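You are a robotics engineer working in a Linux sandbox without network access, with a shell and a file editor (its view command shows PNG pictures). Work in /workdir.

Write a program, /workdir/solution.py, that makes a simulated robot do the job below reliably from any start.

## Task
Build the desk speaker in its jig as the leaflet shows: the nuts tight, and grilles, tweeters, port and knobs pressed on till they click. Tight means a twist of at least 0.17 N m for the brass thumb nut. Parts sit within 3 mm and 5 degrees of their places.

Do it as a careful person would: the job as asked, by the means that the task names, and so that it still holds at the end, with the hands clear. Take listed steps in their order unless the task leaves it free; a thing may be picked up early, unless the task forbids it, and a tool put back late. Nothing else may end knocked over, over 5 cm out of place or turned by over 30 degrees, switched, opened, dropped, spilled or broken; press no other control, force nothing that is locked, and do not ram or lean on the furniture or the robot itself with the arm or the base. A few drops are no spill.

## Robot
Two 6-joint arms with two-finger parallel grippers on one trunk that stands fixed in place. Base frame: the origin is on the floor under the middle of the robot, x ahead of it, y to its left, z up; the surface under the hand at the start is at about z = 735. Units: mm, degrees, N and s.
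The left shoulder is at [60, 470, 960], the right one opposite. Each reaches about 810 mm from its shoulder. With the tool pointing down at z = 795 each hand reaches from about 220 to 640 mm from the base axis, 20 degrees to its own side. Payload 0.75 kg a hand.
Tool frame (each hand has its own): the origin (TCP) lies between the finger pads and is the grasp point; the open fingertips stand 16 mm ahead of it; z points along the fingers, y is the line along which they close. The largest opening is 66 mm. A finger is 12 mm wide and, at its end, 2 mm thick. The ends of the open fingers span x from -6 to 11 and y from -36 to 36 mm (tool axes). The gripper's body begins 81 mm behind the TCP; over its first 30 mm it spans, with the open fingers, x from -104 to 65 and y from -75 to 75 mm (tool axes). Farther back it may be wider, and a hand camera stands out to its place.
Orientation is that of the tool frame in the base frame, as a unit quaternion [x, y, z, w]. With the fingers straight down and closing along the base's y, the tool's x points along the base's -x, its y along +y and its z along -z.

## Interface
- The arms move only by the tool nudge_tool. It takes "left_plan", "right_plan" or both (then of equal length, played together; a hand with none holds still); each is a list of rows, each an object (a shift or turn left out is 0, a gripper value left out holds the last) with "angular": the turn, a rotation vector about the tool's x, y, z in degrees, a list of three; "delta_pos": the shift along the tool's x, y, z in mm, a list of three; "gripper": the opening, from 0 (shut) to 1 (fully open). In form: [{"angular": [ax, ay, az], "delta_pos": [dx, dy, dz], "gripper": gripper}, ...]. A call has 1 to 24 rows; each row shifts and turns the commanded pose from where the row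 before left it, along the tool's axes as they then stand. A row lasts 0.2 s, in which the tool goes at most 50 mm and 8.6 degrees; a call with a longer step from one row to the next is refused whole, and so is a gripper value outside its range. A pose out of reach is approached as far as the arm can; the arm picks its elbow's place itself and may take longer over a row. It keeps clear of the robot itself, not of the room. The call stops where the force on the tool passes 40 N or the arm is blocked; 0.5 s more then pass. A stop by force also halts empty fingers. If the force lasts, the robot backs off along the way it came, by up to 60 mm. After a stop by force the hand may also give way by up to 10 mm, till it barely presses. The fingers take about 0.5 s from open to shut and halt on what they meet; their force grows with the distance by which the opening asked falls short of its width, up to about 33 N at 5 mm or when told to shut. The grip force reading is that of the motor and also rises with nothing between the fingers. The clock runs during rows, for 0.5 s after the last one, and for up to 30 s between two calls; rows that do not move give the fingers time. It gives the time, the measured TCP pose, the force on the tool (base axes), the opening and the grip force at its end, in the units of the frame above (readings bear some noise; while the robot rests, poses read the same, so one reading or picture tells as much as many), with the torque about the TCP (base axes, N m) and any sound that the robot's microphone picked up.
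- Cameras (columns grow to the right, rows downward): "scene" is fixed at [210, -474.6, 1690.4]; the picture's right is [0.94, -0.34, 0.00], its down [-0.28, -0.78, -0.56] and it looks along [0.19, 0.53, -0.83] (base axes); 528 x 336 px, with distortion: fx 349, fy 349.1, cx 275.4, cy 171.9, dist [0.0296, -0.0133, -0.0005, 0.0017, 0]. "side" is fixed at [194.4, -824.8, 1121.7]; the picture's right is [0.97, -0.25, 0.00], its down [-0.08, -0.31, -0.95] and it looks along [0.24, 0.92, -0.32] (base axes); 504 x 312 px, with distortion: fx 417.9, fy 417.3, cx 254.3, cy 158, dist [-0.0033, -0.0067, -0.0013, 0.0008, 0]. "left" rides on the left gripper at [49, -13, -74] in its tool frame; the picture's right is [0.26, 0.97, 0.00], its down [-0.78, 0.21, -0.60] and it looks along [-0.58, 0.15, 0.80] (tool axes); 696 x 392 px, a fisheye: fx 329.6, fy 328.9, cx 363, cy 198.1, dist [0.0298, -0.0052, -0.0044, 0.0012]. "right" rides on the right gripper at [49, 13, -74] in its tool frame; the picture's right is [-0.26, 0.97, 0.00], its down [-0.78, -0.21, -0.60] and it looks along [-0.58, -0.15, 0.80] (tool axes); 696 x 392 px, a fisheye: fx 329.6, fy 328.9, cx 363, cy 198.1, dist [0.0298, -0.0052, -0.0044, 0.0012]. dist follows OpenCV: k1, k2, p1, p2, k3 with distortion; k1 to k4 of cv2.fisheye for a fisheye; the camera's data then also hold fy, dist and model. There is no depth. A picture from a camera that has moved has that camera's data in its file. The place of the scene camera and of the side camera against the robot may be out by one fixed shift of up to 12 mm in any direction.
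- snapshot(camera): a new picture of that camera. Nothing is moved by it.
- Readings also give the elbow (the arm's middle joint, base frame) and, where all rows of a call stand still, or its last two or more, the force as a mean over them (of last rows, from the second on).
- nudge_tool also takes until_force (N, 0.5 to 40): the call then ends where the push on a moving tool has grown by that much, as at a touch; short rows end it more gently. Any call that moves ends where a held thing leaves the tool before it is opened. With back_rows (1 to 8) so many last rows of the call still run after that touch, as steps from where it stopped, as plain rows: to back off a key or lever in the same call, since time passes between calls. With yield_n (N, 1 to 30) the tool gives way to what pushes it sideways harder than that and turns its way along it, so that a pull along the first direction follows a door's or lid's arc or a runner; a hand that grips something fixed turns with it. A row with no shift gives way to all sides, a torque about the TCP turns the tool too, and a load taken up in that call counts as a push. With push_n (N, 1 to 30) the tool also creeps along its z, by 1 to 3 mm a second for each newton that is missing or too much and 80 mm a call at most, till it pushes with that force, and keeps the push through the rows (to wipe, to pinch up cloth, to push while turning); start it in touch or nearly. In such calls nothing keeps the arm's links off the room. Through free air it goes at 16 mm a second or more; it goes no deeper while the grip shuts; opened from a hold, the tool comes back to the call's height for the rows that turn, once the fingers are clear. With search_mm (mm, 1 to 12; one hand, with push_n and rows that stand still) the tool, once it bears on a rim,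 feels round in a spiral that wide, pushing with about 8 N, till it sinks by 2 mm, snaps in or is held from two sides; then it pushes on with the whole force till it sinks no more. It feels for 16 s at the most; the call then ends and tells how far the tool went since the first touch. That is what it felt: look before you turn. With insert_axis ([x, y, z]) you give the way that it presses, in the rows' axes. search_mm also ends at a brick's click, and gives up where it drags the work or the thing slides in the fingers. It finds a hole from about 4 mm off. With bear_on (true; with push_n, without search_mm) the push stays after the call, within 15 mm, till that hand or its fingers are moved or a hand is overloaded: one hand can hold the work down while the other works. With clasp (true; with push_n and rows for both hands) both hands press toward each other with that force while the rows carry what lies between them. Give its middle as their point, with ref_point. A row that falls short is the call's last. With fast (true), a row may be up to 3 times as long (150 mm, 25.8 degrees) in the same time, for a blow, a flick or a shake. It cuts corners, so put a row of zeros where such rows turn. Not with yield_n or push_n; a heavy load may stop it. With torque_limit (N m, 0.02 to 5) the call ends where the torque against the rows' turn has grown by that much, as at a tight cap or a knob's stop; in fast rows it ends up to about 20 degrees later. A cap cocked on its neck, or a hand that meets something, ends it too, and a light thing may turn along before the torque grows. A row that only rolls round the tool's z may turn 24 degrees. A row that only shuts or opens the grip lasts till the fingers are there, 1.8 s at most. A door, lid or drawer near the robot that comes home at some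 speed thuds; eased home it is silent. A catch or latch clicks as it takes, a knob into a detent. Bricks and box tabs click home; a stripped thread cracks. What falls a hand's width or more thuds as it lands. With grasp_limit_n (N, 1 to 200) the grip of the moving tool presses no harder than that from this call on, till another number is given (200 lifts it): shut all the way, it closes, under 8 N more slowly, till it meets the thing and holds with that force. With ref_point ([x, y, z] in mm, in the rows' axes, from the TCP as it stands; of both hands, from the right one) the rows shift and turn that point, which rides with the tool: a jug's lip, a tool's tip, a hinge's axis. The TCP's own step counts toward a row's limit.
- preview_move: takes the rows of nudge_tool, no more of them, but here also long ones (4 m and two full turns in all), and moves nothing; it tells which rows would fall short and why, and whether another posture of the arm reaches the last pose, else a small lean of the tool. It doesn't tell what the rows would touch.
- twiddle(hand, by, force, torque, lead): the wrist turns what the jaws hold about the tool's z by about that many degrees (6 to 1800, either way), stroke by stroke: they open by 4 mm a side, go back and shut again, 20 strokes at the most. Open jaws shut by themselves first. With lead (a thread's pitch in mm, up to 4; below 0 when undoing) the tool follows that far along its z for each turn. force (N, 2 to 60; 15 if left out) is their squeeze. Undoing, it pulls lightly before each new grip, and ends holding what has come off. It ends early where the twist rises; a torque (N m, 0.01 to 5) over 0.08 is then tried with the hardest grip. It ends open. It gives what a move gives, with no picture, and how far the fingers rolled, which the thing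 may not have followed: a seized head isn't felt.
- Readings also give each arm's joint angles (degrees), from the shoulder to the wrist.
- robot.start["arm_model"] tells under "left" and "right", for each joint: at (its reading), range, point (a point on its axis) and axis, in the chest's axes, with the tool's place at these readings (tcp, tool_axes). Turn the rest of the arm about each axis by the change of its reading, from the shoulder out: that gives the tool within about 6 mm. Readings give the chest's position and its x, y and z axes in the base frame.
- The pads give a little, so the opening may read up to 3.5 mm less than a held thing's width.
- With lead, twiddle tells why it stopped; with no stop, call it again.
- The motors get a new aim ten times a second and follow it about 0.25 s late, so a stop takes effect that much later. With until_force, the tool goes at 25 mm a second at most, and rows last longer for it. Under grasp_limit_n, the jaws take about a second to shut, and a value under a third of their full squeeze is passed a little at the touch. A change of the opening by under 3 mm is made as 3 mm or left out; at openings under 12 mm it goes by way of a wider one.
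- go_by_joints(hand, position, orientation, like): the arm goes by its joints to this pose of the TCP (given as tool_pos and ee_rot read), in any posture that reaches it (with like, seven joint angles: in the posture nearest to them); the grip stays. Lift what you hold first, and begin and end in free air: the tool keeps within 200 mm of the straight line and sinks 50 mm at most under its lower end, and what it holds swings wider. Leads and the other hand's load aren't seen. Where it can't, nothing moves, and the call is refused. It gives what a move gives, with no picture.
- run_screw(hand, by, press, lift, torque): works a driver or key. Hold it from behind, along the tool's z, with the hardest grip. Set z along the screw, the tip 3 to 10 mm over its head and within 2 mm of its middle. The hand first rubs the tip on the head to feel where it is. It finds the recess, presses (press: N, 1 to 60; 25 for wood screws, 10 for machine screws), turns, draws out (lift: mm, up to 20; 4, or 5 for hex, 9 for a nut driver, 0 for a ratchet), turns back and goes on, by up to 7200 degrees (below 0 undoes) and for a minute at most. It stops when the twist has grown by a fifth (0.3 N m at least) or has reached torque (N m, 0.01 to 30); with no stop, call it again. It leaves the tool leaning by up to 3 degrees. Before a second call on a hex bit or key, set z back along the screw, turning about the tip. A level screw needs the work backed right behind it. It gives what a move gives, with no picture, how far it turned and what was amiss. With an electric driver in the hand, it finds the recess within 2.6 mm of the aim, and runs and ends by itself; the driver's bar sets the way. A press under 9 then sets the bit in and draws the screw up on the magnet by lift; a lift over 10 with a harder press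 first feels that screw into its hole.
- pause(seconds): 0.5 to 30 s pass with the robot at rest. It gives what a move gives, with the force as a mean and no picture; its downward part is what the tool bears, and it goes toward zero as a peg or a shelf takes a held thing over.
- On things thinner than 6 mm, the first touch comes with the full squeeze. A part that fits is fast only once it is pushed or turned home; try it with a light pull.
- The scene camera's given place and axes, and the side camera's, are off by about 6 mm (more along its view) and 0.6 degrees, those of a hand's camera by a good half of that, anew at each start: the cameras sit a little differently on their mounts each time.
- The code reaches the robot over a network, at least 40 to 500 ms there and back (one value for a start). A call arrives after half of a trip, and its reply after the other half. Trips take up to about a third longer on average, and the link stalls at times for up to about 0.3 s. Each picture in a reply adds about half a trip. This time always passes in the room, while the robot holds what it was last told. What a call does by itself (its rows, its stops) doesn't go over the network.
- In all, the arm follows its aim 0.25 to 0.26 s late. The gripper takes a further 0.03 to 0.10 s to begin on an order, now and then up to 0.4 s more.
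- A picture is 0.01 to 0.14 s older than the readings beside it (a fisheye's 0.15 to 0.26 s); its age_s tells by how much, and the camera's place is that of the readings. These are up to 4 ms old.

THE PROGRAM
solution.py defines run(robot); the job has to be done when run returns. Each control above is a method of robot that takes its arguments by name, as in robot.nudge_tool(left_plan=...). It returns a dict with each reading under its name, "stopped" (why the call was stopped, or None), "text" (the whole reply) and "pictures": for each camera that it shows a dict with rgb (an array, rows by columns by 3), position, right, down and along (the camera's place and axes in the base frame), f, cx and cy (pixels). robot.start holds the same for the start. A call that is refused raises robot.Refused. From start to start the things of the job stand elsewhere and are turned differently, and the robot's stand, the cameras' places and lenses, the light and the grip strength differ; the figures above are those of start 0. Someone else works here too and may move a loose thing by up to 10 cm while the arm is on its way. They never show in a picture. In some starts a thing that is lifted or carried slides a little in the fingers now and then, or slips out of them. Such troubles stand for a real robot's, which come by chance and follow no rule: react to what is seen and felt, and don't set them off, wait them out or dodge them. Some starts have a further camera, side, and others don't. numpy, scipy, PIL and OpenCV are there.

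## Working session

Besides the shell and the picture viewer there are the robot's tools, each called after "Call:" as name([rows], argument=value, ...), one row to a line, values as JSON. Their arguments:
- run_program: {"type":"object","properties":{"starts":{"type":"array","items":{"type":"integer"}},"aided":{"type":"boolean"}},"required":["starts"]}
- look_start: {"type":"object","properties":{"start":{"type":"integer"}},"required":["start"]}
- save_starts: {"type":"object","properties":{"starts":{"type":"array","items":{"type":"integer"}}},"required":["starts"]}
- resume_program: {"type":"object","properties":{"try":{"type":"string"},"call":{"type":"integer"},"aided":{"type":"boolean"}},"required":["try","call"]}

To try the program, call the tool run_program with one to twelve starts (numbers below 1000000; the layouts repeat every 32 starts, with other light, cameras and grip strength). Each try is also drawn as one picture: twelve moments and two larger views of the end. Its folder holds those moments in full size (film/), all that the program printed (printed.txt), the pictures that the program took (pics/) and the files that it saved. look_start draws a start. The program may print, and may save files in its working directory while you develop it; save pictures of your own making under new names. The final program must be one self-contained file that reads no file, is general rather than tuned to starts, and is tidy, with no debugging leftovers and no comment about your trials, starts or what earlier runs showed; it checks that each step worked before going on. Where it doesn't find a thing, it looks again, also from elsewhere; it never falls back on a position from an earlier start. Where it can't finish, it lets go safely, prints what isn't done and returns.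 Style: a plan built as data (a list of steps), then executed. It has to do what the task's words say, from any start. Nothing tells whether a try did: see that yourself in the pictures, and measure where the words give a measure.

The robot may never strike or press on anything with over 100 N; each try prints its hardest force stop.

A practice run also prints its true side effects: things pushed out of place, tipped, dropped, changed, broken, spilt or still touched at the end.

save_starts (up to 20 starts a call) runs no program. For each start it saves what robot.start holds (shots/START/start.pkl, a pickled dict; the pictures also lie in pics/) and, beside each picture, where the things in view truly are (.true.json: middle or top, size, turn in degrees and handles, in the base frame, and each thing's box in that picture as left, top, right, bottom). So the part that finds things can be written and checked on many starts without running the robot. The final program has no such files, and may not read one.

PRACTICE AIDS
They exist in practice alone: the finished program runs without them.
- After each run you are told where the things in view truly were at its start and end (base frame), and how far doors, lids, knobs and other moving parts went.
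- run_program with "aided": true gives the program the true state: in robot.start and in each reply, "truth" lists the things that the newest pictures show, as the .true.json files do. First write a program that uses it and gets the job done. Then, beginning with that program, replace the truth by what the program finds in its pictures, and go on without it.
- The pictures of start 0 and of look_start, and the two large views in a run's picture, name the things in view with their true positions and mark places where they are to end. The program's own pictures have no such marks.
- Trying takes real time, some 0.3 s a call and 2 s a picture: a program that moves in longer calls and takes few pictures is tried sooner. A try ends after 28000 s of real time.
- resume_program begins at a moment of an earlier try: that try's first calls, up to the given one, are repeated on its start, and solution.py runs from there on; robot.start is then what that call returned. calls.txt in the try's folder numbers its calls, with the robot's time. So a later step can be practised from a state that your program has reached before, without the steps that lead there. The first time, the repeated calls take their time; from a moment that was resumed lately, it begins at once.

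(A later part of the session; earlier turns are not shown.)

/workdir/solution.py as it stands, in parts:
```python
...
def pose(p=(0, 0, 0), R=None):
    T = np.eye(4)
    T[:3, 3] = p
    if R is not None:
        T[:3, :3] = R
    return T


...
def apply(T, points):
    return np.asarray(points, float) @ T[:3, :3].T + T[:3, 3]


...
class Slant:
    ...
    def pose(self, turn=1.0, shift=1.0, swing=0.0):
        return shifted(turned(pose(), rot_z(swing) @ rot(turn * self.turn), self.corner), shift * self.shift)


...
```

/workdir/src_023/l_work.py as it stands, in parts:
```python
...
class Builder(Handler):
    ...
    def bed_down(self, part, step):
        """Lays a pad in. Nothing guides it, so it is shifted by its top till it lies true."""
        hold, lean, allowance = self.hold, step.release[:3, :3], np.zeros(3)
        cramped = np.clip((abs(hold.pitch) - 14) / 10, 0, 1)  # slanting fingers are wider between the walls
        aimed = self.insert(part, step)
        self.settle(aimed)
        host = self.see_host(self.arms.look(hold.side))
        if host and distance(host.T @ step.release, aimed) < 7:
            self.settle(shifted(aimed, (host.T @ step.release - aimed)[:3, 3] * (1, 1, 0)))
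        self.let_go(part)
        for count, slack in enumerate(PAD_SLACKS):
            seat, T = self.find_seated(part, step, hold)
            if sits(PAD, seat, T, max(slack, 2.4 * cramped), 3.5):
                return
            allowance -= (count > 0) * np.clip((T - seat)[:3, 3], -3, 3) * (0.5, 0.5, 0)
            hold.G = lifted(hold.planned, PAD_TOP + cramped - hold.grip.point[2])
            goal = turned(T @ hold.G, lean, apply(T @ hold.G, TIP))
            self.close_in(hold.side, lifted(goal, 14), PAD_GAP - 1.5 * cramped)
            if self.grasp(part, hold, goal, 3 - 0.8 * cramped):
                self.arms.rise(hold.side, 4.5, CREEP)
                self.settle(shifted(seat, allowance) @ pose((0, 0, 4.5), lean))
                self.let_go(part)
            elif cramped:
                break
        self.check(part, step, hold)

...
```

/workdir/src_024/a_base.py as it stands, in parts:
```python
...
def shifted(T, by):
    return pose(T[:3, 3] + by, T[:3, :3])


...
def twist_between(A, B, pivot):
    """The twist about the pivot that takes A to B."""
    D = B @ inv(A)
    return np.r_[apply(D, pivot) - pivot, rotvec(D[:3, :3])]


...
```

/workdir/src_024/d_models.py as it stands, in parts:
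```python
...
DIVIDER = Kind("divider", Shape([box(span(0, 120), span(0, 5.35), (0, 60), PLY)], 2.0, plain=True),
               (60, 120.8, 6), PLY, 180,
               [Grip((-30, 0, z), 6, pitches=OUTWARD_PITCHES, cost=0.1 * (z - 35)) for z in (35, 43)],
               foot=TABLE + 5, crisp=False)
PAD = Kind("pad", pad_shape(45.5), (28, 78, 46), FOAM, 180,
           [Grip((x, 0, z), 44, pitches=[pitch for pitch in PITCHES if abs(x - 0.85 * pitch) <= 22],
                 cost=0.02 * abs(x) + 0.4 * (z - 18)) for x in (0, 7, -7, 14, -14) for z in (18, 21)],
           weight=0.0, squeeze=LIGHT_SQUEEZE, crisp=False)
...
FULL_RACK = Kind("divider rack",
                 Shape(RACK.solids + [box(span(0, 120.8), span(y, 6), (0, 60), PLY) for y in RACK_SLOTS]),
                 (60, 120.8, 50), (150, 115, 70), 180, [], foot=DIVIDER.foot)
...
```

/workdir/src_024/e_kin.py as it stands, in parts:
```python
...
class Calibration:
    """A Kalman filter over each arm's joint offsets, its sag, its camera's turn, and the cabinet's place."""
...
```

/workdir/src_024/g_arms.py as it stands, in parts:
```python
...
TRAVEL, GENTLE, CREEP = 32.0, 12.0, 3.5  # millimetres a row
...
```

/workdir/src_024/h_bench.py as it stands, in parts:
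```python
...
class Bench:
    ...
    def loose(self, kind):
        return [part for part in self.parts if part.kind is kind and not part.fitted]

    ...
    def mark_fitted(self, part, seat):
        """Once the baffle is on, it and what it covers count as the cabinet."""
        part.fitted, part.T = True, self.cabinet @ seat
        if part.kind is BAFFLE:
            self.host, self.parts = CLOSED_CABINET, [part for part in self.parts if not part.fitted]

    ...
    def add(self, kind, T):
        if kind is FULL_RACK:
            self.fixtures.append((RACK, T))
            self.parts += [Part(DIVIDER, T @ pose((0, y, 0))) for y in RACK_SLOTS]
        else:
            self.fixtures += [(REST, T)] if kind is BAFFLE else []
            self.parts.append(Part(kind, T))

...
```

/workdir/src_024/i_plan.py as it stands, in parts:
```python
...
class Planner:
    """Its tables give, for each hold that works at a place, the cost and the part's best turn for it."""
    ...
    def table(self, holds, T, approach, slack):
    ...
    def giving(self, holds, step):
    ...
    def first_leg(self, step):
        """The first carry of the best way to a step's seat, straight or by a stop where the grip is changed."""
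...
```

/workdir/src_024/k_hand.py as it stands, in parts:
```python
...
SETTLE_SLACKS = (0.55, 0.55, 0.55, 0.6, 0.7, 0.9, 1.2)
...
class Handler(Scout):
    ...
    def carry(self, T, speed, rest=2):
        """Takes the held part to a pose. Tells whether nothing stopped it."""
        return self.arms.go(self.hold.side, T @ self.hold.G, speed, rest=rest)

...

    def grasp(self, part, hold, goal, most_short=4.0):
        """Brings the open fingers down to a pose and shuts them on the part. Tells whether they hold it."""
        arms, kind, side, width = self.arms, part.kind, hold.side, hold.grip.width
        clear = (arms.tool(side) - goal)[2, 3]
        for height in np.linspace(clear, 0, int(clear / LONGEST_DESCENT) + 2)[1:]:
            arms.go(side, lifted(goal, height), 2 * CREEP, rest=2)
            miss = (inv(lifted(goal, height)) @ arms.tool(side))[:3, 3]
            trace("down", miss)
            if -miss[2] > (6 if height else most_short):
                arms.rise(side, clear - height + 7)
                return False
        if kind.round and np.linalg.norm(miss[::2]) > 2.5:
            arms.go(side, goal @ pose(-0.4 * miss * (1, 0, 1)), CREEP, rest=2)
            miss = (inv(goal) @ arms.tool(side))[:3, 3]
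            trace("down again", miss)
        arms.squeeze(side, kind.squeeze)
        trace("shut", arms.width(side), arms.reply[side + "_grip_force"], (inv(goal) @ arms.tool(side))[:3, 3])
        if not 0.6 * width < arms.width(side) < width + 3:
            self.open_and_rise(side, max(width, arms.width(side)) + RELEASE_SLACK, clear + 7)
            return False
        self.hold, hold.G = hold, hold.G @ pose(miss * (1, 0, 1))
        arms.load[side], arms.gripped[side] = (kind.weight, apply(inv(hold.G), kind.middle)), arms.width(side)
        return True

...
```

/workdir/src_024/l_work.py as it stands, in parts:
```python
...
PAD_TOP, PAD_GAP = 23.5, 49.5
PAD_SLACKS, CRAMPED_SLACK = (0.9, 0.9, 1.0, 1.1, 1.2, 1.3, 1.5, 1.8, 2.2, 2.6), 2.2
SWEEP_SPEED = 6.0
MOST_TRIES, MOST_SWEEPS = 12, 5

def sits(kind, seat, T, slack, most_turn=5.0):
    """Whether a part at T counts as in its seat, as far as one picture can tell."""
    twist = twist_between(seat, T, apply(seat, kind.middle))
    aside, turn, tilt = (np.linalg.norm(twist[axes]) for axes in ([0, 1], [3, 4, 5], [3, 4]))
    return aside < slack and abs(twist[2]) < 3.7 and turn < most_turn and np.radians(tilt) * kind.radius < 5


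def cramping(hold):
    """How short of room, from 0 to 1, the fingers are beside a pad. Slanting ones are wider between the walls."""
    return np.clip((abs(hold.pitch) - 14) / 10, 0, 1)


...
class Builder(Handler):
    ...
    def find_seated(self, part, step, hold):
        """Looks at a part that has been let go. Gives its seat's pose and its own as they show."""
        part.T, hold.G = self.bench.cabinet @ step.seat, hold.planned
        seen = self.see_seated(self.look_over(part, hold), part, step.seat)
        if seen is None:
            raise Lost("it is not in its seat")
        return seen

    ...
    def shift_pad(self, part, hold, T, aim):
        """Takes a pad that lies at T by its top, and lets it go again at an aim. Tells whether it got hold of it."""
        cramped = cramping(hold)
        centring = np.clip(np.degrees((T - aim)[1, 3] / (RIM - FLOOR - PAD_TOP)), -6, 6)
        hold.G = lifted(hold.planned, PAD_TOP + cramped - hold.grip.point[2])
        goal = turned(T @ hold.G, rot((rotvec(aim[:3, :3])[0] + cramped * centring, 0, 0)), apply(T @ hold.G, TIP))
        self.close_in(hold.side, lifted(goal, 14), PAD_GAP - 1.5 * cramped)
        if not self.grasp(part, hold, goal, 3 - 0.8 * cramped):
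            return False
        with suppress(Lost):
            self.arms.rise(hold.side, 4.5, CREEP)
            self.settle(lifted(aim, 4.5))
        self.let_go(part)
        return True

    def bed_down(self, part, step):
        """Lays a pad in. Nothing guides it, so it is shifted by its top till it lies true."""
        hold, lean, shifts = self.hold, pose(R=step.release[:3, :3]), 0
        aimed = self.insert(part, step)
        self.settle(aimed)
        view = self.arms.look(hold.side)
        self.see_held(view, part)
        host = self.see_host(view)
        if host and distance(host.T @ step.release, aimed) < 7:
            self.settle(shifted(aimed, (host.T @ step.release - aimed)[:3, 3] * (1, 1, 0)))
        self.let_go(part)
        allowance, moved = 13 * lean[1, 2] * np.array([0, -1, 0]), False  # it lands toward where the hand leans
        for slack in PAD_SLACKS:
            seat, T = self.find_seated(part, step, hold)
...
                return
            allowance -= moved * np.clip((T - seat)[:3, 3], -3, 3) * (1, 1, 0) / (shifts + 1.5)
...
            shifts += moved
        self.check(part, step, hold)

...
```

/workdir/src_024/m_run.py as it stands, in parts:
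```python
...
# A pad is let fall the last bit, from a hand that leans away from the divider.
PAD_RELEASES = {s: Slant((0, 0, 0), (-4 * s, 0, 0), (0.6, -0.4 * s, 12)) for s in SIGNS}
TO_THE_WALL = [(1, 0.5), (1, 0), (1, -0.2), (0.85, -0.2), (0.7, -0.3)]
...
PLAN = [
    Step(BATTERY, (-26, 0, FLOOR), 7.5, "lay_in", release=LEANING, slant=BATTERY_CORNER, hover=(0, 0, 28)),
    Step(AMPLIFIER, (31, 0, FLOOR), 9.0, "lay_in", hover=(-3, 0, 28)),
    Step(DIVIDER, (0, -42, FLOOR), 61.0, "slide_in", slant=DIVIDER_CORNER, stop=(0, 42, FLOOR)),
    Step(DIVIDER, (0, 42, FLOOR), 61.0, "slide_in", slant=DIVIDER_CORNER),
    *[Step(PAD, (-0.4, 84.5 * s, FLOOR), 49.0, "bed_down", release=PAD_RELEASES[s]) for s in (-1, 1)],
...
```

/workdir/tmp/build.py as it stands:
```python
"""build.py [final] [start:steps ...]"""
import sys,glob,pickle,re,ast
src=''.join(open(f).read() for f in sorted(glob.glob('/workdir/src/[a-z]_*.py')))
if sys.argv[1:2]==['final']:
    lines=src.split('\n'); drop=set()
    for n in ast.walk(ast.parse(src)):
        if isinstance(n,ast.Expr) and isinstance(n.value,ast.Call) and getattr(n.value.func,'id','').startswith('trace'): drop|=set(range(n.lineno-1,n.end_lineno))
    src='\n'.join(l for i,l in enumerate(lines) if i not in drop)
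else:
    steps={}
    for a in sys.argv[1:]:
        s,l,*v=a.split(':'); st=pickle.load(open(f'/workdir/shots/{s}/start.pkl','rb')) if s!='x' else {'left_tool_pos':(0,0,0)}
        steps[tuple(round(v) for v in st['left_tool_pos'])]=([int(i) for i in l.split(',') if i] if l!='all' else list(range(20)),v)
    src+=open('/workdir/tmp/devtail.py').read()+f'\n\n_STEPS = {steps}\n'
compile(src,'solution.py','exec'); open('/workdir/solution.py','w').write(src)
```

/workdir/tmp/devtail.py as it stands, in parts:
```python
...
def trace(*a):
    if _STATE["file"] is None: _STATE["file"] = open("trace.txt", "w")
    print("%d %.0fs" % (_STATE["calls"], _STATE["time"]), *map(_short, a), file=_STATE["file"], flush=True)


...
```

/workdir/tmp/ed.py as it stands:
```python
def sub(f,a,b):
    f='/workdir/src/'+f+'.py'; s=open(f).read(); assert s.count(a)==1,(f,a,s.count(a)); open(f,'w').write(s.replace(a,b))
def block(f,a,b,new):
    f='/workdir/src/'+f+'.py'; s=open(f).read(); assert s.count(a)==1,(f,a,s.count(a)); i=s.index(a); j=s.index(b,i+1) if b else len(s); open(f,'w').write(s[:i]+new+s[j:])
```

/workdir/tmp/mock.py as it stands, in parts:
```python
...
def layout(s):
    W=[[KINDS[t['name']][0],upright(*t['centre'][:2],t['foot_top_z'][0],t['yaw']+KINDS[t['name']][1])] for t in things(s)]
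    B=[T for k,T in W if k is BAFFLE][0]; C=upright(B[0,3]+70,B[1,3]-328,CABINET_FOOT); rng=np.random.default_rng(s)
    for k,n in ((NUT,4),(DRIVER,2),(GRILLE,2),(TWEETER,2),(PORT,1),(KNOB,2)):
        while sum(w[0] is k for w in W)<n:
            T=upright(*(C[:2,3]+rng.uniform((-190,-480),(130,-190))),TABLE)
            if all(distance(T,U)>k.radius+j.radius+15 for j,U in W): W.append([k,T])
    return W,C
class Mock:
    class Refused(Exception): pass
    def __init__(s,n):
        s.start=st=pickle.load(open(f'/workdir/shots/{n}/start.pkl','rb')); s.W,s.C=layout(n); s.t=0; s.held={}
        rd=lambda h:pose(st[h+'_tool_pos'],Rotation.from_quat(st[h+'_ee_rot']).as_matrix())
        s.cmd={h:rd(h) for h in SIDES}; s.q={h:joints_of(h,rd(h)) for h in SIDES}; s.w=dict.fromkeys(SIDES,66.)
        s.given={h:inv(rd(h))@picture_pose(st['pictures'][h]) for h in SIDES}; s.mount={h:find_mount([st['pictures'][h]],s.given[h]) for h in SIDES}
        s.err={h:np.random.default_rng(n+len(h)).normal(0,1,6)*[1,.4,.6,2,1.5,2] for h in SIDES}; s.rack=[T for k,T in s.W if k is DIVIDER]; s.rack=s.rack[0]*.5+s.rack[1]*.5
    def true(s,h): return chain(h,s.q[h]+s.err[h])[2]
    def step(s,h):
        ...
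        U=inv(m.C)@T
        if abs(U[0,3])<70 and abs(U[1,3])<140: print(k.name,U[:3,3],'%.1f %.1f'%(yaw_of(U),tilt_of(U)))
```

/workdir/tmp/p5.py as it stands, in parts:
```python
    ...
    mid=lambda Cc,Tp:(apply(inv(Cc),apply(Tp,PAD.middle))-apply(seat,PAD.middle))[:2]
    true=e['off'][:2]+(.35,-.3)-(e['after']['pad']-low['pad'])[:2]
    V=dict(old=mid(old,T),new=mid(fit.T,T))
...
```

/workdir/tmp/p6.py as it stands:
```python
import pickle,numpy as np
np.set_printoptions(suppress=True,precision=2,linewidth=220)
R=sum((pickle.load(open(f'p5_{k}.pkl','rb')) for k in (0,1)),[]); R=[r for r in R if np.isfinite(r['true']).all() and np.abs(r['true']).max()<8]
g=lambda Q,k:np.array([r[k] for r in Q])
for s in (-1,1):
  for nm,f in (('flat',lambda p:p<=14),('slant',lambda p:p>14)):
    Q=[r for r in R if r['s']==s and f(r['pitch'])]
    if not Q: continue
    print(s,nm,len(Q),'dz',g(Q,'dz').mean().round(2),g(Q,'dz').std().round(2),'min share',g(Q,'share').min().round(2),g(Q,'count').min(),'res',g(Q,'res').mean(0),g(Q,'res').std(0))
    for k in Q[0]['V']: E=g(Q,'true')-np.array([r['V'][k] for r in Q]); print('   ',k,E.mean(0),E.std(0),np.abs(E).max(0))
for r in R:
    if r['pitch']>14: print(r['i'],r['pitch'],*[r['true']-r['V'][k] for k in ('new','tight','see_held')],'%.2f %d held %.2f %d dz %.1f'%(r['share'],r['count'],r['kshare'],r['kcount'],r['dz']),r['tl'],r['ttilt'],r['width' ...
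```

```bash
cd /workdir/tmp; python p4.py 020 021 022 023 024; cat > p9.py <<'EOF'
import pickle,numpy as np
np.set_printoptions(suppress=True,precision=1,linewidth=220)
D=pickle.load(open('padlow.pkl','rb'))
R=sorted(sum((pickle.load(open(f'p5_{k}.pkl','rb')) for k in (0,1)),[]),key=lambda r:r['i'])
for r in R:
    if r['pitch']>14: print(D[r['i']]['run'],r['side'][0],r['pitch'],'err',*[r['true']-r['V'][k] for k in ('new','tight','see_held')],'%.2f %d held %.2f %d dz %.1f'%(r['share'],r['count'],r['kshare'],r['kcount'],r['dz']),'res',r['res'],'rel',r['rel'],'off',r['off'],r['width'])
EOF
sed -i "s/true=e\['off'\]\[:2\]+(.35,-.3)-/true=e['off'][:2]+(e['run'][:3]=='024')*np.array([-.4,.1 if s>0 else -.5])+(.35,-.3)-/" p5.py; (OMP_NUM_THREADS=1 python p5.py 0 2 & OMP_NUM_THREADS=1 python p5.py 1 2; wait); python p9.py; python p6.py | grep -A4 "^-1 slant"; sed -n 72,150p ../src/i_plan.py
```

```text
114
020_start66 r 24 err [ 2.3 -0.5] [-1.1  0.4] [-1.6  0.7] 0.69 198 held 0.63 46 dz -1.5 res [0.2 0.2] rel [0. 1.] off [ 2.6 -0.8] 36.5
020_start79 r 24 err [-1.3  1. ] [-2.1  0.9] [-2.1  0.9] 0.73 238 held 0.68 53 dz -3.2 res [ 1.  -0.9] rel [0. 0.] off [-0.4 -0.7] 36.6
020_start81 r 16 err [-0.1 -0.3] [-0.  -0.4] [-0.  -0.4] 0.73 217 held 0.65 55 dz -0.2 res [-0.2  0.3] rel [0. 1.] off [-0.5  0. ] 36.6
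020_start88 l 24 err [-0.6 -0.6] [-0.5 -0.4] [-0.5 -0.4] 0.62 139 held 0.66 51 dz -1.7 res [-0.5 -0.3] rel [0. 0.] off [-1.6 -1. ] 36.5
021_start75 l 24 err [-0.2 -2.4] [-0.2 -2.4] [-0.2 -2.4] 0.69 148 held 0.78 54 dz -1.1 res [ 0.  -0.1] rel [2. 0.] off [ 1.8 -3.5] 35.9
021_start79 r 24 err [2.8 0.4] [2.3 0.4] [-2.1  1.7] 0.75 228 held 0.65 51 dz 0.1 res [-0.2  0.2] rel [0. 1.] off [1.7 0.2] 36.6
021_start88 l 24 err [-0.7 -1. ] [-0.6 -0.9] [-0.6 -0.9] 0.59 142 held 0.74 58 dz -1.9 res [0.2 0. ] rel [0. 0.] off [-0.2 -0.9] 36.9
022_start77 l 24 err [-1.7  0.1] [-1.7  0.2] [-1.7  0.2] 0.63 128 held 0.54 40 dz -1.5 res [0.3 0.4] rel [ 1. -1.] off [ 0.2 -1.3] 35.5
022_start83 r 24 err [1.  0.5] [0.9 0.3] [0.9 0.3] 0.69 188 held 0.75 48 dz -0.6 res [-0.2 -0.4] rel [-1.  0.] off [-0.2 -1.3] 35.0
023_start130 r 28 err [ 1.9 -0.8] [ 0.9 -0.9] [ 0.9 -0.9] 0.74 239 held 0.59 41 dz -0.9 res [0.5 0.1] rel [0. 1.] off [ 1.7 -0.1] 36.6
023_start152 l 24 err [2.  0.7] [ 0.6 -0.7] [ 0.6 -0.7] 0.55 113 held 0.64 45 dz -0.4 res [-0.2  0.1] rel [-1.  1.] off [1.6 2.1] 36.5
024_start161 l 28 err [0.4 0.2] [0.3 0. ] [0.3 0. ] 0.61 116 held 0.68 45 dz -0.0 res [0.1 0.2] rel [0. 1.] off [2.  0.9] 36.5
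024_start162 r 28 err [ 2.1 -0.6] [ 2.1 -0.6] [ 2.1 -0.6] 0.67 186 held 0.75 44 dz 0.5 res [ 0.1 -0.1] rel [0. 1.] off [ 2.2 -0.2] 37.1
024_start173 l 24 err [ 0.  -0.4] [ 0.1 -0.2] [ 0.1 -0.2] 0.67 129 held 0.70 43 dz -2.1 res [-0.5 -0.1] rel [0. 0.] off [-0.3 -0.9] 36.0
024_start179 r 24 err [ 2.1 -1. ] [ 2.  -0.9] [ 2.  -0.9] 0.75 233 held 0.76 58 dz -0.4 res [0.3 0.3] rel [0. 1.] off [2.2 0.6] 35.5
024_start184 l 24 err [-0.5 -0.2] [-0.6  0. ] [-0.6  0. ] 0.62 118 held 0.71 51 dz -1.0 res [0.4 0.1] rel [-1.  1.] off [-0.4  1. ] 36.3
024_start211 r 24 err [1.2 0.9] [1.5 0.8] [1.5 0.8] 0.69 191 held 0.69 44 dz -0.6 res [-0.5 -0. ] rel [1. 0.] off [2.2 0.5] 35.9
024_start216 l 24 err [2.3 0.5] [1.6 0.5] [1.6 0.5] 0.63 177 held 0.60 40 dz 0.1 res [-0.1  0.2] rel [1. 0.] off [3.3 0.6] 36.2
-1 slant 18 dz -0.9 0.9 min share 0.55 113 res [0.04 0.01] [0.39 0.29]
    old [ 0.82 -0.09] [1.46 0.78] [2.86 1.81]
    new [ 0.73 -0.19] [1.37 0.82] [2.8  2.42]
    see_held [ 0.03 -0.12] [1.3 0.9] [2.12 2.37]
    tight [ 0.3  -0.21] [1.25 0.77] [2.27 2.37]
    _, lift, elbow, roll, bend, spin = joints_of(side, T)
    if lift > lowest or elbow > 165 or abs(roll) > 115 or not 24 < bend < 118 or abs(spin) > 158:
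        return np.inf
    return max(0, 16 - spare) / 6 + max(0, lift - lowest + 5) / 3 + max(0, 50 - bend) / 12 + (spin / 110) ** 2


def shortlist(table):
    """The two cheapest holds for each arm and pitch, the cheapest first."""
    holds = []
    for hold in sorted(table, key=lambda hold: table[hold][0]):
        if sum((other.side, other.pitch) == (hold.side, hold.pitch) for other in holds) < 2:
            holds.append(hold)
    return holds


class Planner:
    """Its tables give, for each hold that works at a place, the cost and the part's best turn for it."""

    def __init__(self, bench, part):
        self.bench, self.part, self.kind, self.relief = bench, part, part.kind, bench.relief(part)
        self.limits = {side: (bench.calibration.longest(side), bench.calibration.lowest(side)) for side in SIDES}
        self.turns = [upright(0, 0, 0, -yaw) for yaw in range(0, 360, self.kind.period)]
        self.holds = [Hold(side, grip, turn) for side in SIDES for grip in self.kind.grips for turn in grip.turns]

    def cost(self, hold, T, approach, slack, bound=np.inf):
        side, grasp = hold.side, T @ hold.G
        cost = posture_cost(side, approach @ hold.G, *self.limits[side]) + hold.cost
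        if cost >= bound or any(np.isinf(posture_cost(side, U, *self.limits[side]))
                                for U in (grasp, grasp @ BACKED_OFF)):
            return np.inf
        for failed in self.bench.awkward:
            twist = twist_between(failed, grasp, failed[:3, 3])
            cost += 4 * np.exp(-np.sum(np.square(twist / (60, 60, 60, 20, 20, 20))))
        return cost + self.relief.penalty(apply(grasp, hand_points(side, min(FULL_OPENING, hold.grip.width + slack))))

    def table(self, holds, T, approach, slack):
        table = {}
        for hold in holds:
            for turn in self.turns:
                bound = table.get(hold, (np.inf,))[0]
                cost = self.cost(hold, T @ turn, approach @ turn, slack, bound)
                if cost < bound:
                    table[hold] = cost, turn
        return table

    def taking(self, holds, T):
        return self.table(holds, T, lifted(T, self.kind.height + 10), PICK_SLACK)

    def hardship(self, T):
        """The cost of the easiest way to take the part from a pose."""
        return min([HOPELESS] + [cost for cost, _ in self.taking(self.holds, T).values()])

    def giving(self, holds, step):
        cabinet = self.bench.cabinet
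        if step.finish == "sweep":
            return self.sweeping(holds, [cabinet @ step.along(run, 0) for run in np.linspace(0, step.length, 20)])
        if step.finish == "screw_on":
            return self.turning(holds, cabinet @ step.release, step.approach(cabinet))
        table = self.table(holds, cabinet @ step.release, step.approach(cabinet), RELEASE_SLACK)
        if step.finish == "bed_down":
            return {hold: (cost + max(0, abs(hold.pitch) - 14), turn) for hold, (cost, turn) in table.items()}
        return table

    def sweeping(self, holds, poses):
        """A sweep costs as much as its worst pose."""
        table = self.table(holds, poses[0], lifted(poses[0], RIM), 0)
        return {hold: (max([cost] + [self.cost(hold, T, T, 0) for T in poses]), turn)
                for hold, (cost, turn) in table.items()}

    def turning(self, holds, T, approach):
        """For a nut, the best turn is the one from which the hand can go on clockwise the farthest."""
        table = {}
        for hold in holds:
            costs = [self.cost(hold, T @ turn, approach @ turn, PICK_SLACK) for turn in self.turns] * 2
            spins = [joints_of(hold.side, T @ turn @ hold.G)[5] for turn in self.turns] * 2
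            for first, turn in enumerate(self.turns):
                for last in range(first + 1, first + LONGEST_STROKE // self.kind.period + 1):
                    if abs(spins[last] - spins[last - 1]) > 60:
                        break
```

```bash
cd /workdir/tmp; grep -n "def longest" -A14 ../src/e_kin.py; cat > e9.py <<'EOF'
exec(open('ed.py').read())
sub('m_run','(0.6, -0.4 * s, 12))','(0, -0.5 * s, 12))')
EOF
python e9.py; python build.py; cat > q1.py <<'EOF'
import sys
part_=int(sys.argv[1]); sys.argv=sys.argv[:1]
src=open('mock.py').read().split('class Mock')[0]; exec(src); trace=lambda *a:None
rng=np.random.default_rng(part_)
for s in [2,19,13,24,5,6,17,25,26,28,30,1,7,0,31,16][part_::2]:
    W,C=layout(s); out=[]
    for rep in range(3):
        cal=Calibration(); cal.x[24:]=*(C[:2,3]+rng.normal(0,1.5,2)),rng.normal(0,.3); b=Bench(cal)
        for k,T in W:
            if k is not DIVIDER: b.add(k,T)
        R=[T for k,T in W if k is DIVIDER]; b.add(FULL_RACK,R[0]*.5+R[1]*.5)
        for st in PLAN[:4]: b.mark_fitted(b.loose(st.kind)[0],st.seat)
        legs=[Planner(b,p).first_leg(PLAN[4]) for p in b.loose(PAD)]; l=min(legs,key=lambda l:l.cost)
        pl=Planner(b,b.loose(PAD)[0]); g=pl.giving(pl.holds,PLAN[4]); h=min(g,key=lambda h:g[h][0]) if g else None
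        out.append('%5.1f %s %s'%(l.cost,l.hold and (l.hold.side[0],l.hold.pitch,l.step.finish[:3]),h and (h.side[0],h.pitch,round(float(g[h][0]),1),len(g))))
    print(s,C[:2,3].round(),' | '.join(out).replace("'",''),flush=True)
EOF
time (OMP_NUM_THREADS=1 python q1.py 0 > q1_0.txt & OMP_NUM_THREADS=1 python q1.py 1 > q1_1.txt; wait); cat q1_0.txt q1_1.txt
```

```text
117:    def longest(self, side):
118-        """How far the wrist truly is from the shoulder at the straightest that the elbow goes."""
119-        return stretch(side, chain(side, np.array([0, 0, STRAIGHTEST_ELBOW + self._own(side)[2], 0, 0, 0]))[2])
120-
121-    def lowest(self, side):
122-        """How far the shoulder truly goes down, in degrees."""
123-        return LOWEST_SHOULDER + self._own(side)[1]
124-
125-    def cabinet(self, x=None):
126-        x = self.x if x is None else x
127-        return upright(x[24], x[25], CABINET_FOOT, x[26])
128-
129-    def _sighting(self, side, q, x, seen):
130-        camera = self.camera(side, q, x)
131-        return twist_between(self.cabinet(x), camera @ seen, camera[:3, 3])
2 [530.  80.]  23.9 (l, 0, set) (r, 24, 16.9, 15) |  23.7 (l, 0, set) (r, 24, 16.7, 15) |  28.0 (l, 0, set) (r, 28, 20.4, 11)
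13 [530. 130.]  14.0 (l, 20, bed) (l, 20, 12.8, 24) |  13.5 (l, 20, bed) (l, 20, 11.9, 25) |  16.1 (l, -20, bed) (l, -20, 13.6, 23)
5 [530.  30.]  10.2 (l, 0, set) (r, 8, 4.3, 46) |   9.7 (l, 0, set) (r, 8, 3.8, 47) |   9.6 (l, 0, set) (r, 8, 3.8, 47)
17 [530.  30.]   9.2 (l, 0, set) (r, 8, 3.3, 49) |   9.7 (l, 0, set) (r, 8, 3.8, 49) |   9.6 (l, 0, set) (r, 8, 3.7, 47)
26 [530.  30.]  10.0 (l, 0, set) (r, 8, 4.0, 49) |   9.8 (l, 0, set) (r, 8, 3.8, 47) |  10.3 (l, 0, set) (r, 8, 4.2, 45)
30 [530.  30.]  10.4 (l, 0, set) (r, 8, 3.9, 46) |  10.7 (l, 0, set) (r, 8, 4.2, 45) |  10.0 (l, 0, set) (r, 8, 3.5, 49)
7 [480.  80.]  10.1 (l, 0, set) (r, 8, 4.3, 63) |   9.6 (l, 0, set) (r, 8, 3.8, 60) |   9.8 (l, 0, set) (r, 8, 3.9, 60)
31 [480. 130.]   4.0 (l, 8, bed) (l, 8, 3.0, 56) |   4.0 (l, 8, bed) (l, 8, 3.0, 54) |   3.7 (l, 8, bed) (l, 8, 2.7, 60)
19 [530.  80.]  27.5 (l, 0, set) (r, 28, 20.7, 11) |  22.2 (l, 0, set) (r, 24, 15.8, 15) |  23.9 (l, 0, set) (r, 24, 16.9, 15)
24 [530. 130.]  18.2 (l, 24, bed) (l, -20, 14.6, 20) |  14.2 (l, 20, bed) (l, 20, 12.6, 24) |  18.1 (l, 24, bed) (l, -20, 14.6, 21)
6 [530.  30.]  10.0 (l, 0, set) (r, 8, 3.9, 49) |  10.3 (l, 0, set) (r, 8, 4.2, 47) |   8.9 (l, 0, set) (r, 8, 2.8, 52)
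25 [530.  30.]   9.4 (l, 0, set) (r, 8, 3.5, 49) |   9.7 (l, 0, set) (r, 8, 3.8, 47) |  10.2 (l, 0, set) (r, 8, 4.3, 45)
28 [530.  30.]  10.5 (l, 8, set) (r, 8, 3.7, 49) |  10.2 (l, 8, set) (r, 8, 3.4, 49) |  10.7 (l, 8, set) (r, 8, 3.9, 49)
1 [480.  80.]  10.0 (l, 0, set) (r, 8, 4.2, 62) |  10.0 (l, 0, set) (r, 8, 4.2, 60) |  10.0 (l, 0, set) (r, 8, 4.2, 62)
0 [480. 130.]   4.1 (l, 8, bed) (l, 8, 3.1, 54) |   3.9 (l, 8, bed) (l, 8, 3.0, 58) |   4.0 (l, 8, bed) (l, 8, 3.1, 56)
16 [480. -70.]   6.3 (l, 0, set) (r, 0, 1.2, 67) |   6.7 (l, 0, set) (r, 0, 1.6, 67) |   6.9 (l, 0, set) (r, 0, 1.8, 67)
real	0m33.838s
user	1m3.398s
sys	0m0.202s
```

```bash
cd /workdir; awk '$1>=124 && $1<=164' runs/024_start205/trace.txt | cut -c1-150; grep -hE "LEG pad .* bed_down" runs/02[0-3]_start*/trace.txt | awk '{print $8}' | sort -n | uniq -c | tr '\n' ';'
```

```text
124 291s host 0.75 661 [0.01 0.05 1.06 -0.02 0.03 0.22]
124 291s seated divider 0.69 127 0.59 [-0.33 0.12 0.28 -0.01 -0.51 0.14]
124 291s LEG pad 17.30 bed_down left -20 0 [626.4 498.4 735.0] -82.77 [527.4 42.7 743.1] 179.22
127 298s sight pad 1.00 112 0.97 [3.50 2.74 2.49 0.27 -0.17 -0.49]
129 304s down [-0.57 -0.46 0.65]
130 305s shut 42.20 2.50 [-1.90 -2.95 6.88]
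135 316s held pad 0.42 31 [2.47 -0.06 0.81 0.01 0.04 -0.03] 0.84 [3.30 0.44 -7.56 0.14 -2.74 -0.14]
135 316s host 0.80 314 [1.94 0.47 0.67 0.42 -0.10 0.06]
135 316s line up [4.31 1.27 -6.21 0.06 -2.92 -0.37]
137 319s held pad 0.81 61 [0.05 -0.02 -0.07 0.01 -0.22 0.01] 0.81 [0.05 -0.01 -0.06 0.02 -0.28 0.00]
137 319s host 0.79 321 [1.59 0.74 0.70 0.32 -0.25 0.10]
137 319s line up [0.86 0.05 -0.06 -0.02 -0.30 0.13]
138 322s feed 50.57 [-0.82 1.45 48.5 0.28 0.13 0.02]
139 324s feed 43.96 [0.47 -0.28 44.8 -0.15 -0.11 0.13]
140 326s feed 40.32 [-0.15 0.79 39.0 0.12 0.08 0.28]
141 328s feed 24.99 [-0.65 1.22 23.0 0.26 0.19 0.28]
142 330s feed 9.03 [2.26 1.27 11.5 -0.13 -0.10 0.79]
143 331s lean [0.57 0.89 9.90 -1.08 0.58 0.98]
144 334s scrub 0 1.99 1.71 8.35 [-0.62 0.57 0.67]
145 336s feed 3.85 [2.68 0.31 7.19 -0.56 -0.28 0.58]
146 338s settle [6.50 3.28 3.20 -0.66 -0.60 1.36]
147 340s settle [4.73 3.97 3.22 -0.75 -0.36 1.50]
148 342s settle [6.03 5.60 3.18 -0.65 -0.44 2.05]
149 345s settle [6.03 5.85 2.28 -0.54 -0.70 2.39]
150 348s settle [5.93 5.79 1.96 -0.40 -0.56 2.47]
151 351s settle [3.45 5.99 2.60 -0.16 -0.40 2.53]
152 354s settle [5.51 5.48 1.69 -0.20 -0.27 2.62]
153 354s held pad 0.90 65 [-0.11 -0.41 0.00 0.00 1.81 0.45] 0.90 [-0.14 -0.40 0.03 0.12 2.12 0.42]
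153 354s host 0.62 211 [1.22 2.26 1.25 0.30 -0.16 -0.04]
154 356s settle [5.15 3.67 0.07 -0.38 -0.47 1.36]
155 359s settle [3.80 4.48 0.38 -0.59 -0.27 1.81]
156 361s settle [4.69 4.48 0.61 -0.76 -0.44 2.05]
157 363s settle [4.83 4.31 0.37 -0.42 -0.34 1.74]
158 366s settle [4.55 3.78 2.73 -0.38 -0.18 1.81]
159 369s settle [4.64 3.82 2.94 -0.32 -0.33 1.80]
160 372s settle [4.20 4.79 2.51 -0.37 -0.56 2.71]
163 381s host 0.82 715 [2.38 1.00 0.64 0.34 -0.07 0.08]
163 381s seated pad 0.90 101 0.86 [5.17 10.9 0.26 -0.01 0.00 1.97]
     54 0;     36 8;      1 16;      9 24;      2 28;
```

```bash
cd /workdir/tmp; cat ../runs/023_start*/printed.txt | grep "^robot" | tr '\n' ';'; echo; cat > e10.py <<'EOF'
exec(open('ed.py').read())
sub('i_plan','''            return {hold: (cost + max(0, abs(hold.pitch) - 14), turn) for hold, (cost, turn) in table.items()}''',
'''            return {hold: (cost + max(0, hold.pitch - 14), turn)
                    for hold, (cost, turn) in table.items() if hold.pitch >= 0}''')
block('k_hand','        aim = T\n        for slack','    def grasp(','''        lead = np.zeros(3)
        for slack in SETTLE_SLACKS:
            ran = self.carry(shifted(T, lead), CREEP)
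            miss = (T - self.held)[:3, 3] * (1, 1, 0)
            trace("settle", twist_between(T, self.held, T[:3, 3]))
            if not ran or np.linalg.norm(miss) < slack:
                return
            lead = np.clip(lead + 0.4 * miss, -4, 4)

''')
sub('l_work','(abs(hold.pitch) - 14) / 10','(hold.pitch - 14) / 10')
sub('l_work','2.2, 2.6), 2.2','2.2, 2.6), 3.0')
sub('l_work','PAD_GAP - 1.5 * cramped)','PAD_GAP - 3 * cramped)')
sub('l_work','3 - 0.8 * cramped)','3 - 1.6 * cramped)')
sub('l_work','PAD_TOP + cramped - hold','PAD_TOP + 0.5 * cramped - hold')
sub('l_work','''        for slack in PAD_SLACKS:
            seat, T = self.find_seated(part, step, hold)
            if sits(PAD, seat, T, max(slack, CRAMPED_SLACK * cramping(hold)), 3.5):
                return
''','''        for count, slack in enumerate(PAD_SLACKS):
            seat, T = self.find_seated(part, step, hold)
            if sits(PAD, seat, T, max(slack, CRAMPED_SLACK * cramping(hold)), 3.5):
                return
            if count - shifts > MOST_MISSES:
                break
''')
sub('l_work','MOST_TRIES, MOST_SWEEPS = 12, 5','MOST_TRIES, MOST_SWEEPS, MOST_MISSES = 12, 5, 3')
EOF
python e10.py; grep -n "def shift_pad" -A42 ../src/l_work.py; grep -hE "LEG pad .* bed_down" -A60 ../runs/02[0-4]_start*/trace.txt | awk '$3=="LEG"{p=$8; k=$4" "$6} k=="pad bed_down" && $3=="seated"{r=1} $3=="LEG"{r=0} r && k=="pad bed_down" && $3=="down" && p<=16 {print p,$6}' | tr -d ']' | sort -k2 -n | head -12 | tr '\n' ';'
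```

```text
robot 2266 s, real 3758 s, 1149 calls;robot 1957 s, real 3419 s, 1053 calls;robot 1853 s, real 3222 s, 954 calls;robot 2548 s, real 3941 s, 1151 calls;robot 2753 s, real 4252 s, 1234 calls;robot 1838 s, real 3094 s, 843 calls;robot 2219 s, real 3655 s, 999 calls;robot 1904 s, real 3434 s, 986 calls;robot 2182 s, real 3807 s, 1109 calls;robot 2140 s, real 3731 s, 1132 calls;robot 1967 s, real 3498 s, 1086 calls;robot 2045 s, real 3599 s, 1092 calls;
92:    def shift_pad(self, part, hold, T, aim):
93-        """Takes a pad that lies at T by its top, and lets it go again at an aim. Tells whether it got hold of it."""
94-        cramped = cramping(hold)
95-        centring = np.clip(np.degrees((T - aim)[1, 3] / (RIM - FLOOR - PAD_TOP)), -6, 6)
96-        hold.G = lifted(hold.planned, PAD_TOP + 0.5 * cramped - hold.grip.point[2])
97-        goal = turned(T @ hold.G, rot((rotvec(aim[:3, :3])[0] + cramped * centring, 0, 0)), apply(T @ hold.G, TIP))
98-        self.close_in(hold.side, lifted(goal, 14), PAD_GAP - 3 * cramped)
99-        if not self.grasp(part, hold, goal, 3 - 1.6 * cramped):
100-            return False
101-        with suppress(Lost):
102-            self.arms.rise(hold.side, 4.5, CREEP)
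103-            self.settle(lifted(aim, 4.5))
104-        self.let_go(part)
105-        return True
106-
107-    def bed_down(self, part, step):
108-        """Lays a pad in. Nothing guides it, so it is shifted by its top till it lies true."""
109-        hold, lean, shifts = self.hold, pose(R=step.release[:3, :3]), 0
110-        aimed = self.insert(part, step)
111-        self.settle(aimed)
112-        view = self.arms.look(hold.side)
113-        self.see_held(view, part)
114-        host = self.see_host(view)
115-        if host and distance(host.T @ step.release, aimed) < 7:
116-            self.settle(shifted(aimed, (host.T @ step.release - aimed)[:3, 3] * (1, 1, 0)))
117-        self.let_go(part)
118-        allowance, moved = 13 * lean[1, 2] * np.array([0, -1, 0]), False  # it lands toward where the hand leans
119-        for count, slack in enumerate(PAD_SLACKS):
120-            seat, T = self.find_seated(part, step, hold)
121-            if sits(PAD, seat, T, max(slack, CRAMPED_SLACK * cramping(hold)), 3.5):
122-                return
123-            if count - shifts > MOST_MISSES:
124-                break
125-            allowance -= moved * np.clip((T - seat)[:3, 3], -3, 3) * (1, 1, 0) / (shifts + 1.5)
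126-            moved = self.shift_pad(part, hold, T, shifted(seat, allowance) @ lean)
127-            shifts += moved
128-        self.check(part, step, hold)
129-
130-    def enter_slots(self, part, step, aimed):
131-        """Gets a divider's ends into their slots, the near one first. Gives how many are in, and the seat's pose."""
132-        target = self.dip(part, step, aimed)
133-        if target is None:
134-            return 0, aimed
-20 -6.49;-20 -6.31;-20 -6.28;-20 -6.26;-20 -5.80;-20 -5.80;-20 -5.78;-20 -5.22;-20 -4.70;0 -2.68;8 -2.68;8 -2.64;
```

```bash
cd /workdir; for f in runs/01[89]_start*/trace.txt runs/02[0-4]_start*/trace.txt; do awk -v f=$f '$3=="LEG"{p=$8; k=$4" "$6; r=0} k=="pad bed_down" && $3=="seated"{ if (d!="" && p>=0 && p<=16) print d,p,s,$8,$9; r=1; d=""} r && k=="pad bed_down" && $3=="down" {d=$6; s="-"} r && $3=="shut"{s=$4}' $f; done | tr -d '][' | sort -n | awk '{printf "%s | ", $0} NR==24{exit}'; echo; for f in runs/01[89]_start*/trace.txt runs/02[0-4]_start*/trace.txt; do awk -v f=$f '$3=="LEG"{p=$8; k=$4" "$6; r=0} k=="pad bed_down" && $3=="seated"{ if (d!="" && p>=0 && p<=16) print d,p,s,$8,$9; r=1; d=""} r && k=="pad bed_down" && $3=="down" {d=$6; s="-"} r && $3=="shut"{s=$4}' $f; done | tr -d '][' | awk '{n++; if ($3<30) print}  END{print n}'
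```

```text
-2.68 0 42.60 0.53 0.82 | -2.68 8 42.20 -0.05 -0.32 | -2.64 8 42.30 0.13 -0.55 | -2.63 16 40.70 -0.26 0.69 | -2.43 0 41.50 1.29 1.86 | -2.28 8 41.80 1.45 0.84 | -2.27 8 40.90 1.30 0.32 | -2.26 0 41.00 -0.17 -1.69 | -2.23 0 42.90 0.12 0.79 | -2.23 8 40.30 -1.50 -0.31 | -2.18 0 38.70 2.54 -0.47 | -2.11 8 39.00 -0.96 -1.26 | -2.06 8 39.50 -0.61 -1.82 | -2.06 8 42.20 0.25 0.04 | -2.04 0 40.30 -0.69 -1.23 | -2.03 8 41.00 -0.97 -1.91 | -2.01 8 40.00 3.17 0.62 | -1.95 8 41.70 0.07 -0.40 | -1.84 8 42.00 0.94 -0.44 | -1.83 0 41.60 2.10 1.02 | -1.82 8 39.70 -0.28 -1.48 | -1.79 8 40.60 -0.60 0.26 | -1.76 8 41.80 0.20 1.22 | -1.59 8 38.00 -0.88 0.90 | 
98
```

```bash
cd /workdir/tmp; cat > e11.py <<'EOF'
exec(open('ed.py').read())
sub('l_work','''        allowance, moved = 13 * lean[1, 2] * np.array([0, -1, 0]), False  # it lands toward where the hand leans
''','''        allowance, moved = PAD.middle - apply(lean, PAD.middle), False  # a leaning pad lands under its middle
''')
EOF
python e11.py; python build.py final; python lint.py ../solution.py; python - <<'EOF'
exec(open('/workdir/solution.py').read())
for st in PLAN[4:6]:
    lean=pose(R=st.release[:3,:3]); print(st.seat[:3,3], st.release[:3,3], PAD.middle - apply(lean, PAD.middle))
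EOF
grep -c trace ../solution.py; wc -l ../solution.py; sed 's/tilt_of(U)/0/' mock.py > mockf.py; (time timeout 150 python mockf.py 0 4) 2>&1 | tail -6; rm -rf ../src_025; cp -r ../src ../src_025; cp ../solution.py sol025.py
```

```text
unused arg seen view 677
unused arg seen T 677
unused arg seen others 677
unused arg seen most 677
[ -0.4 -84.5   8.8] [ -0.4 -84.   20.8] [0.         0.97659063 0.0341033 ]
[-0.4 84.5  8.8] [-0.4 84.  20.8] [ 0.         -0.97659063  0.0341033 ]
0
2732 ../solution.py
pad [  0.57706115 -84.58525215   8.8       ] -180.0 0.0

real	1m19.143s
user	1m27.212s
sys	0m1.985s
```

```bash
cd /workdir; cmp solution.py tmp/sol025.py && echo same; wc -l solution.py
```

```text
same
2732 solution.py
```

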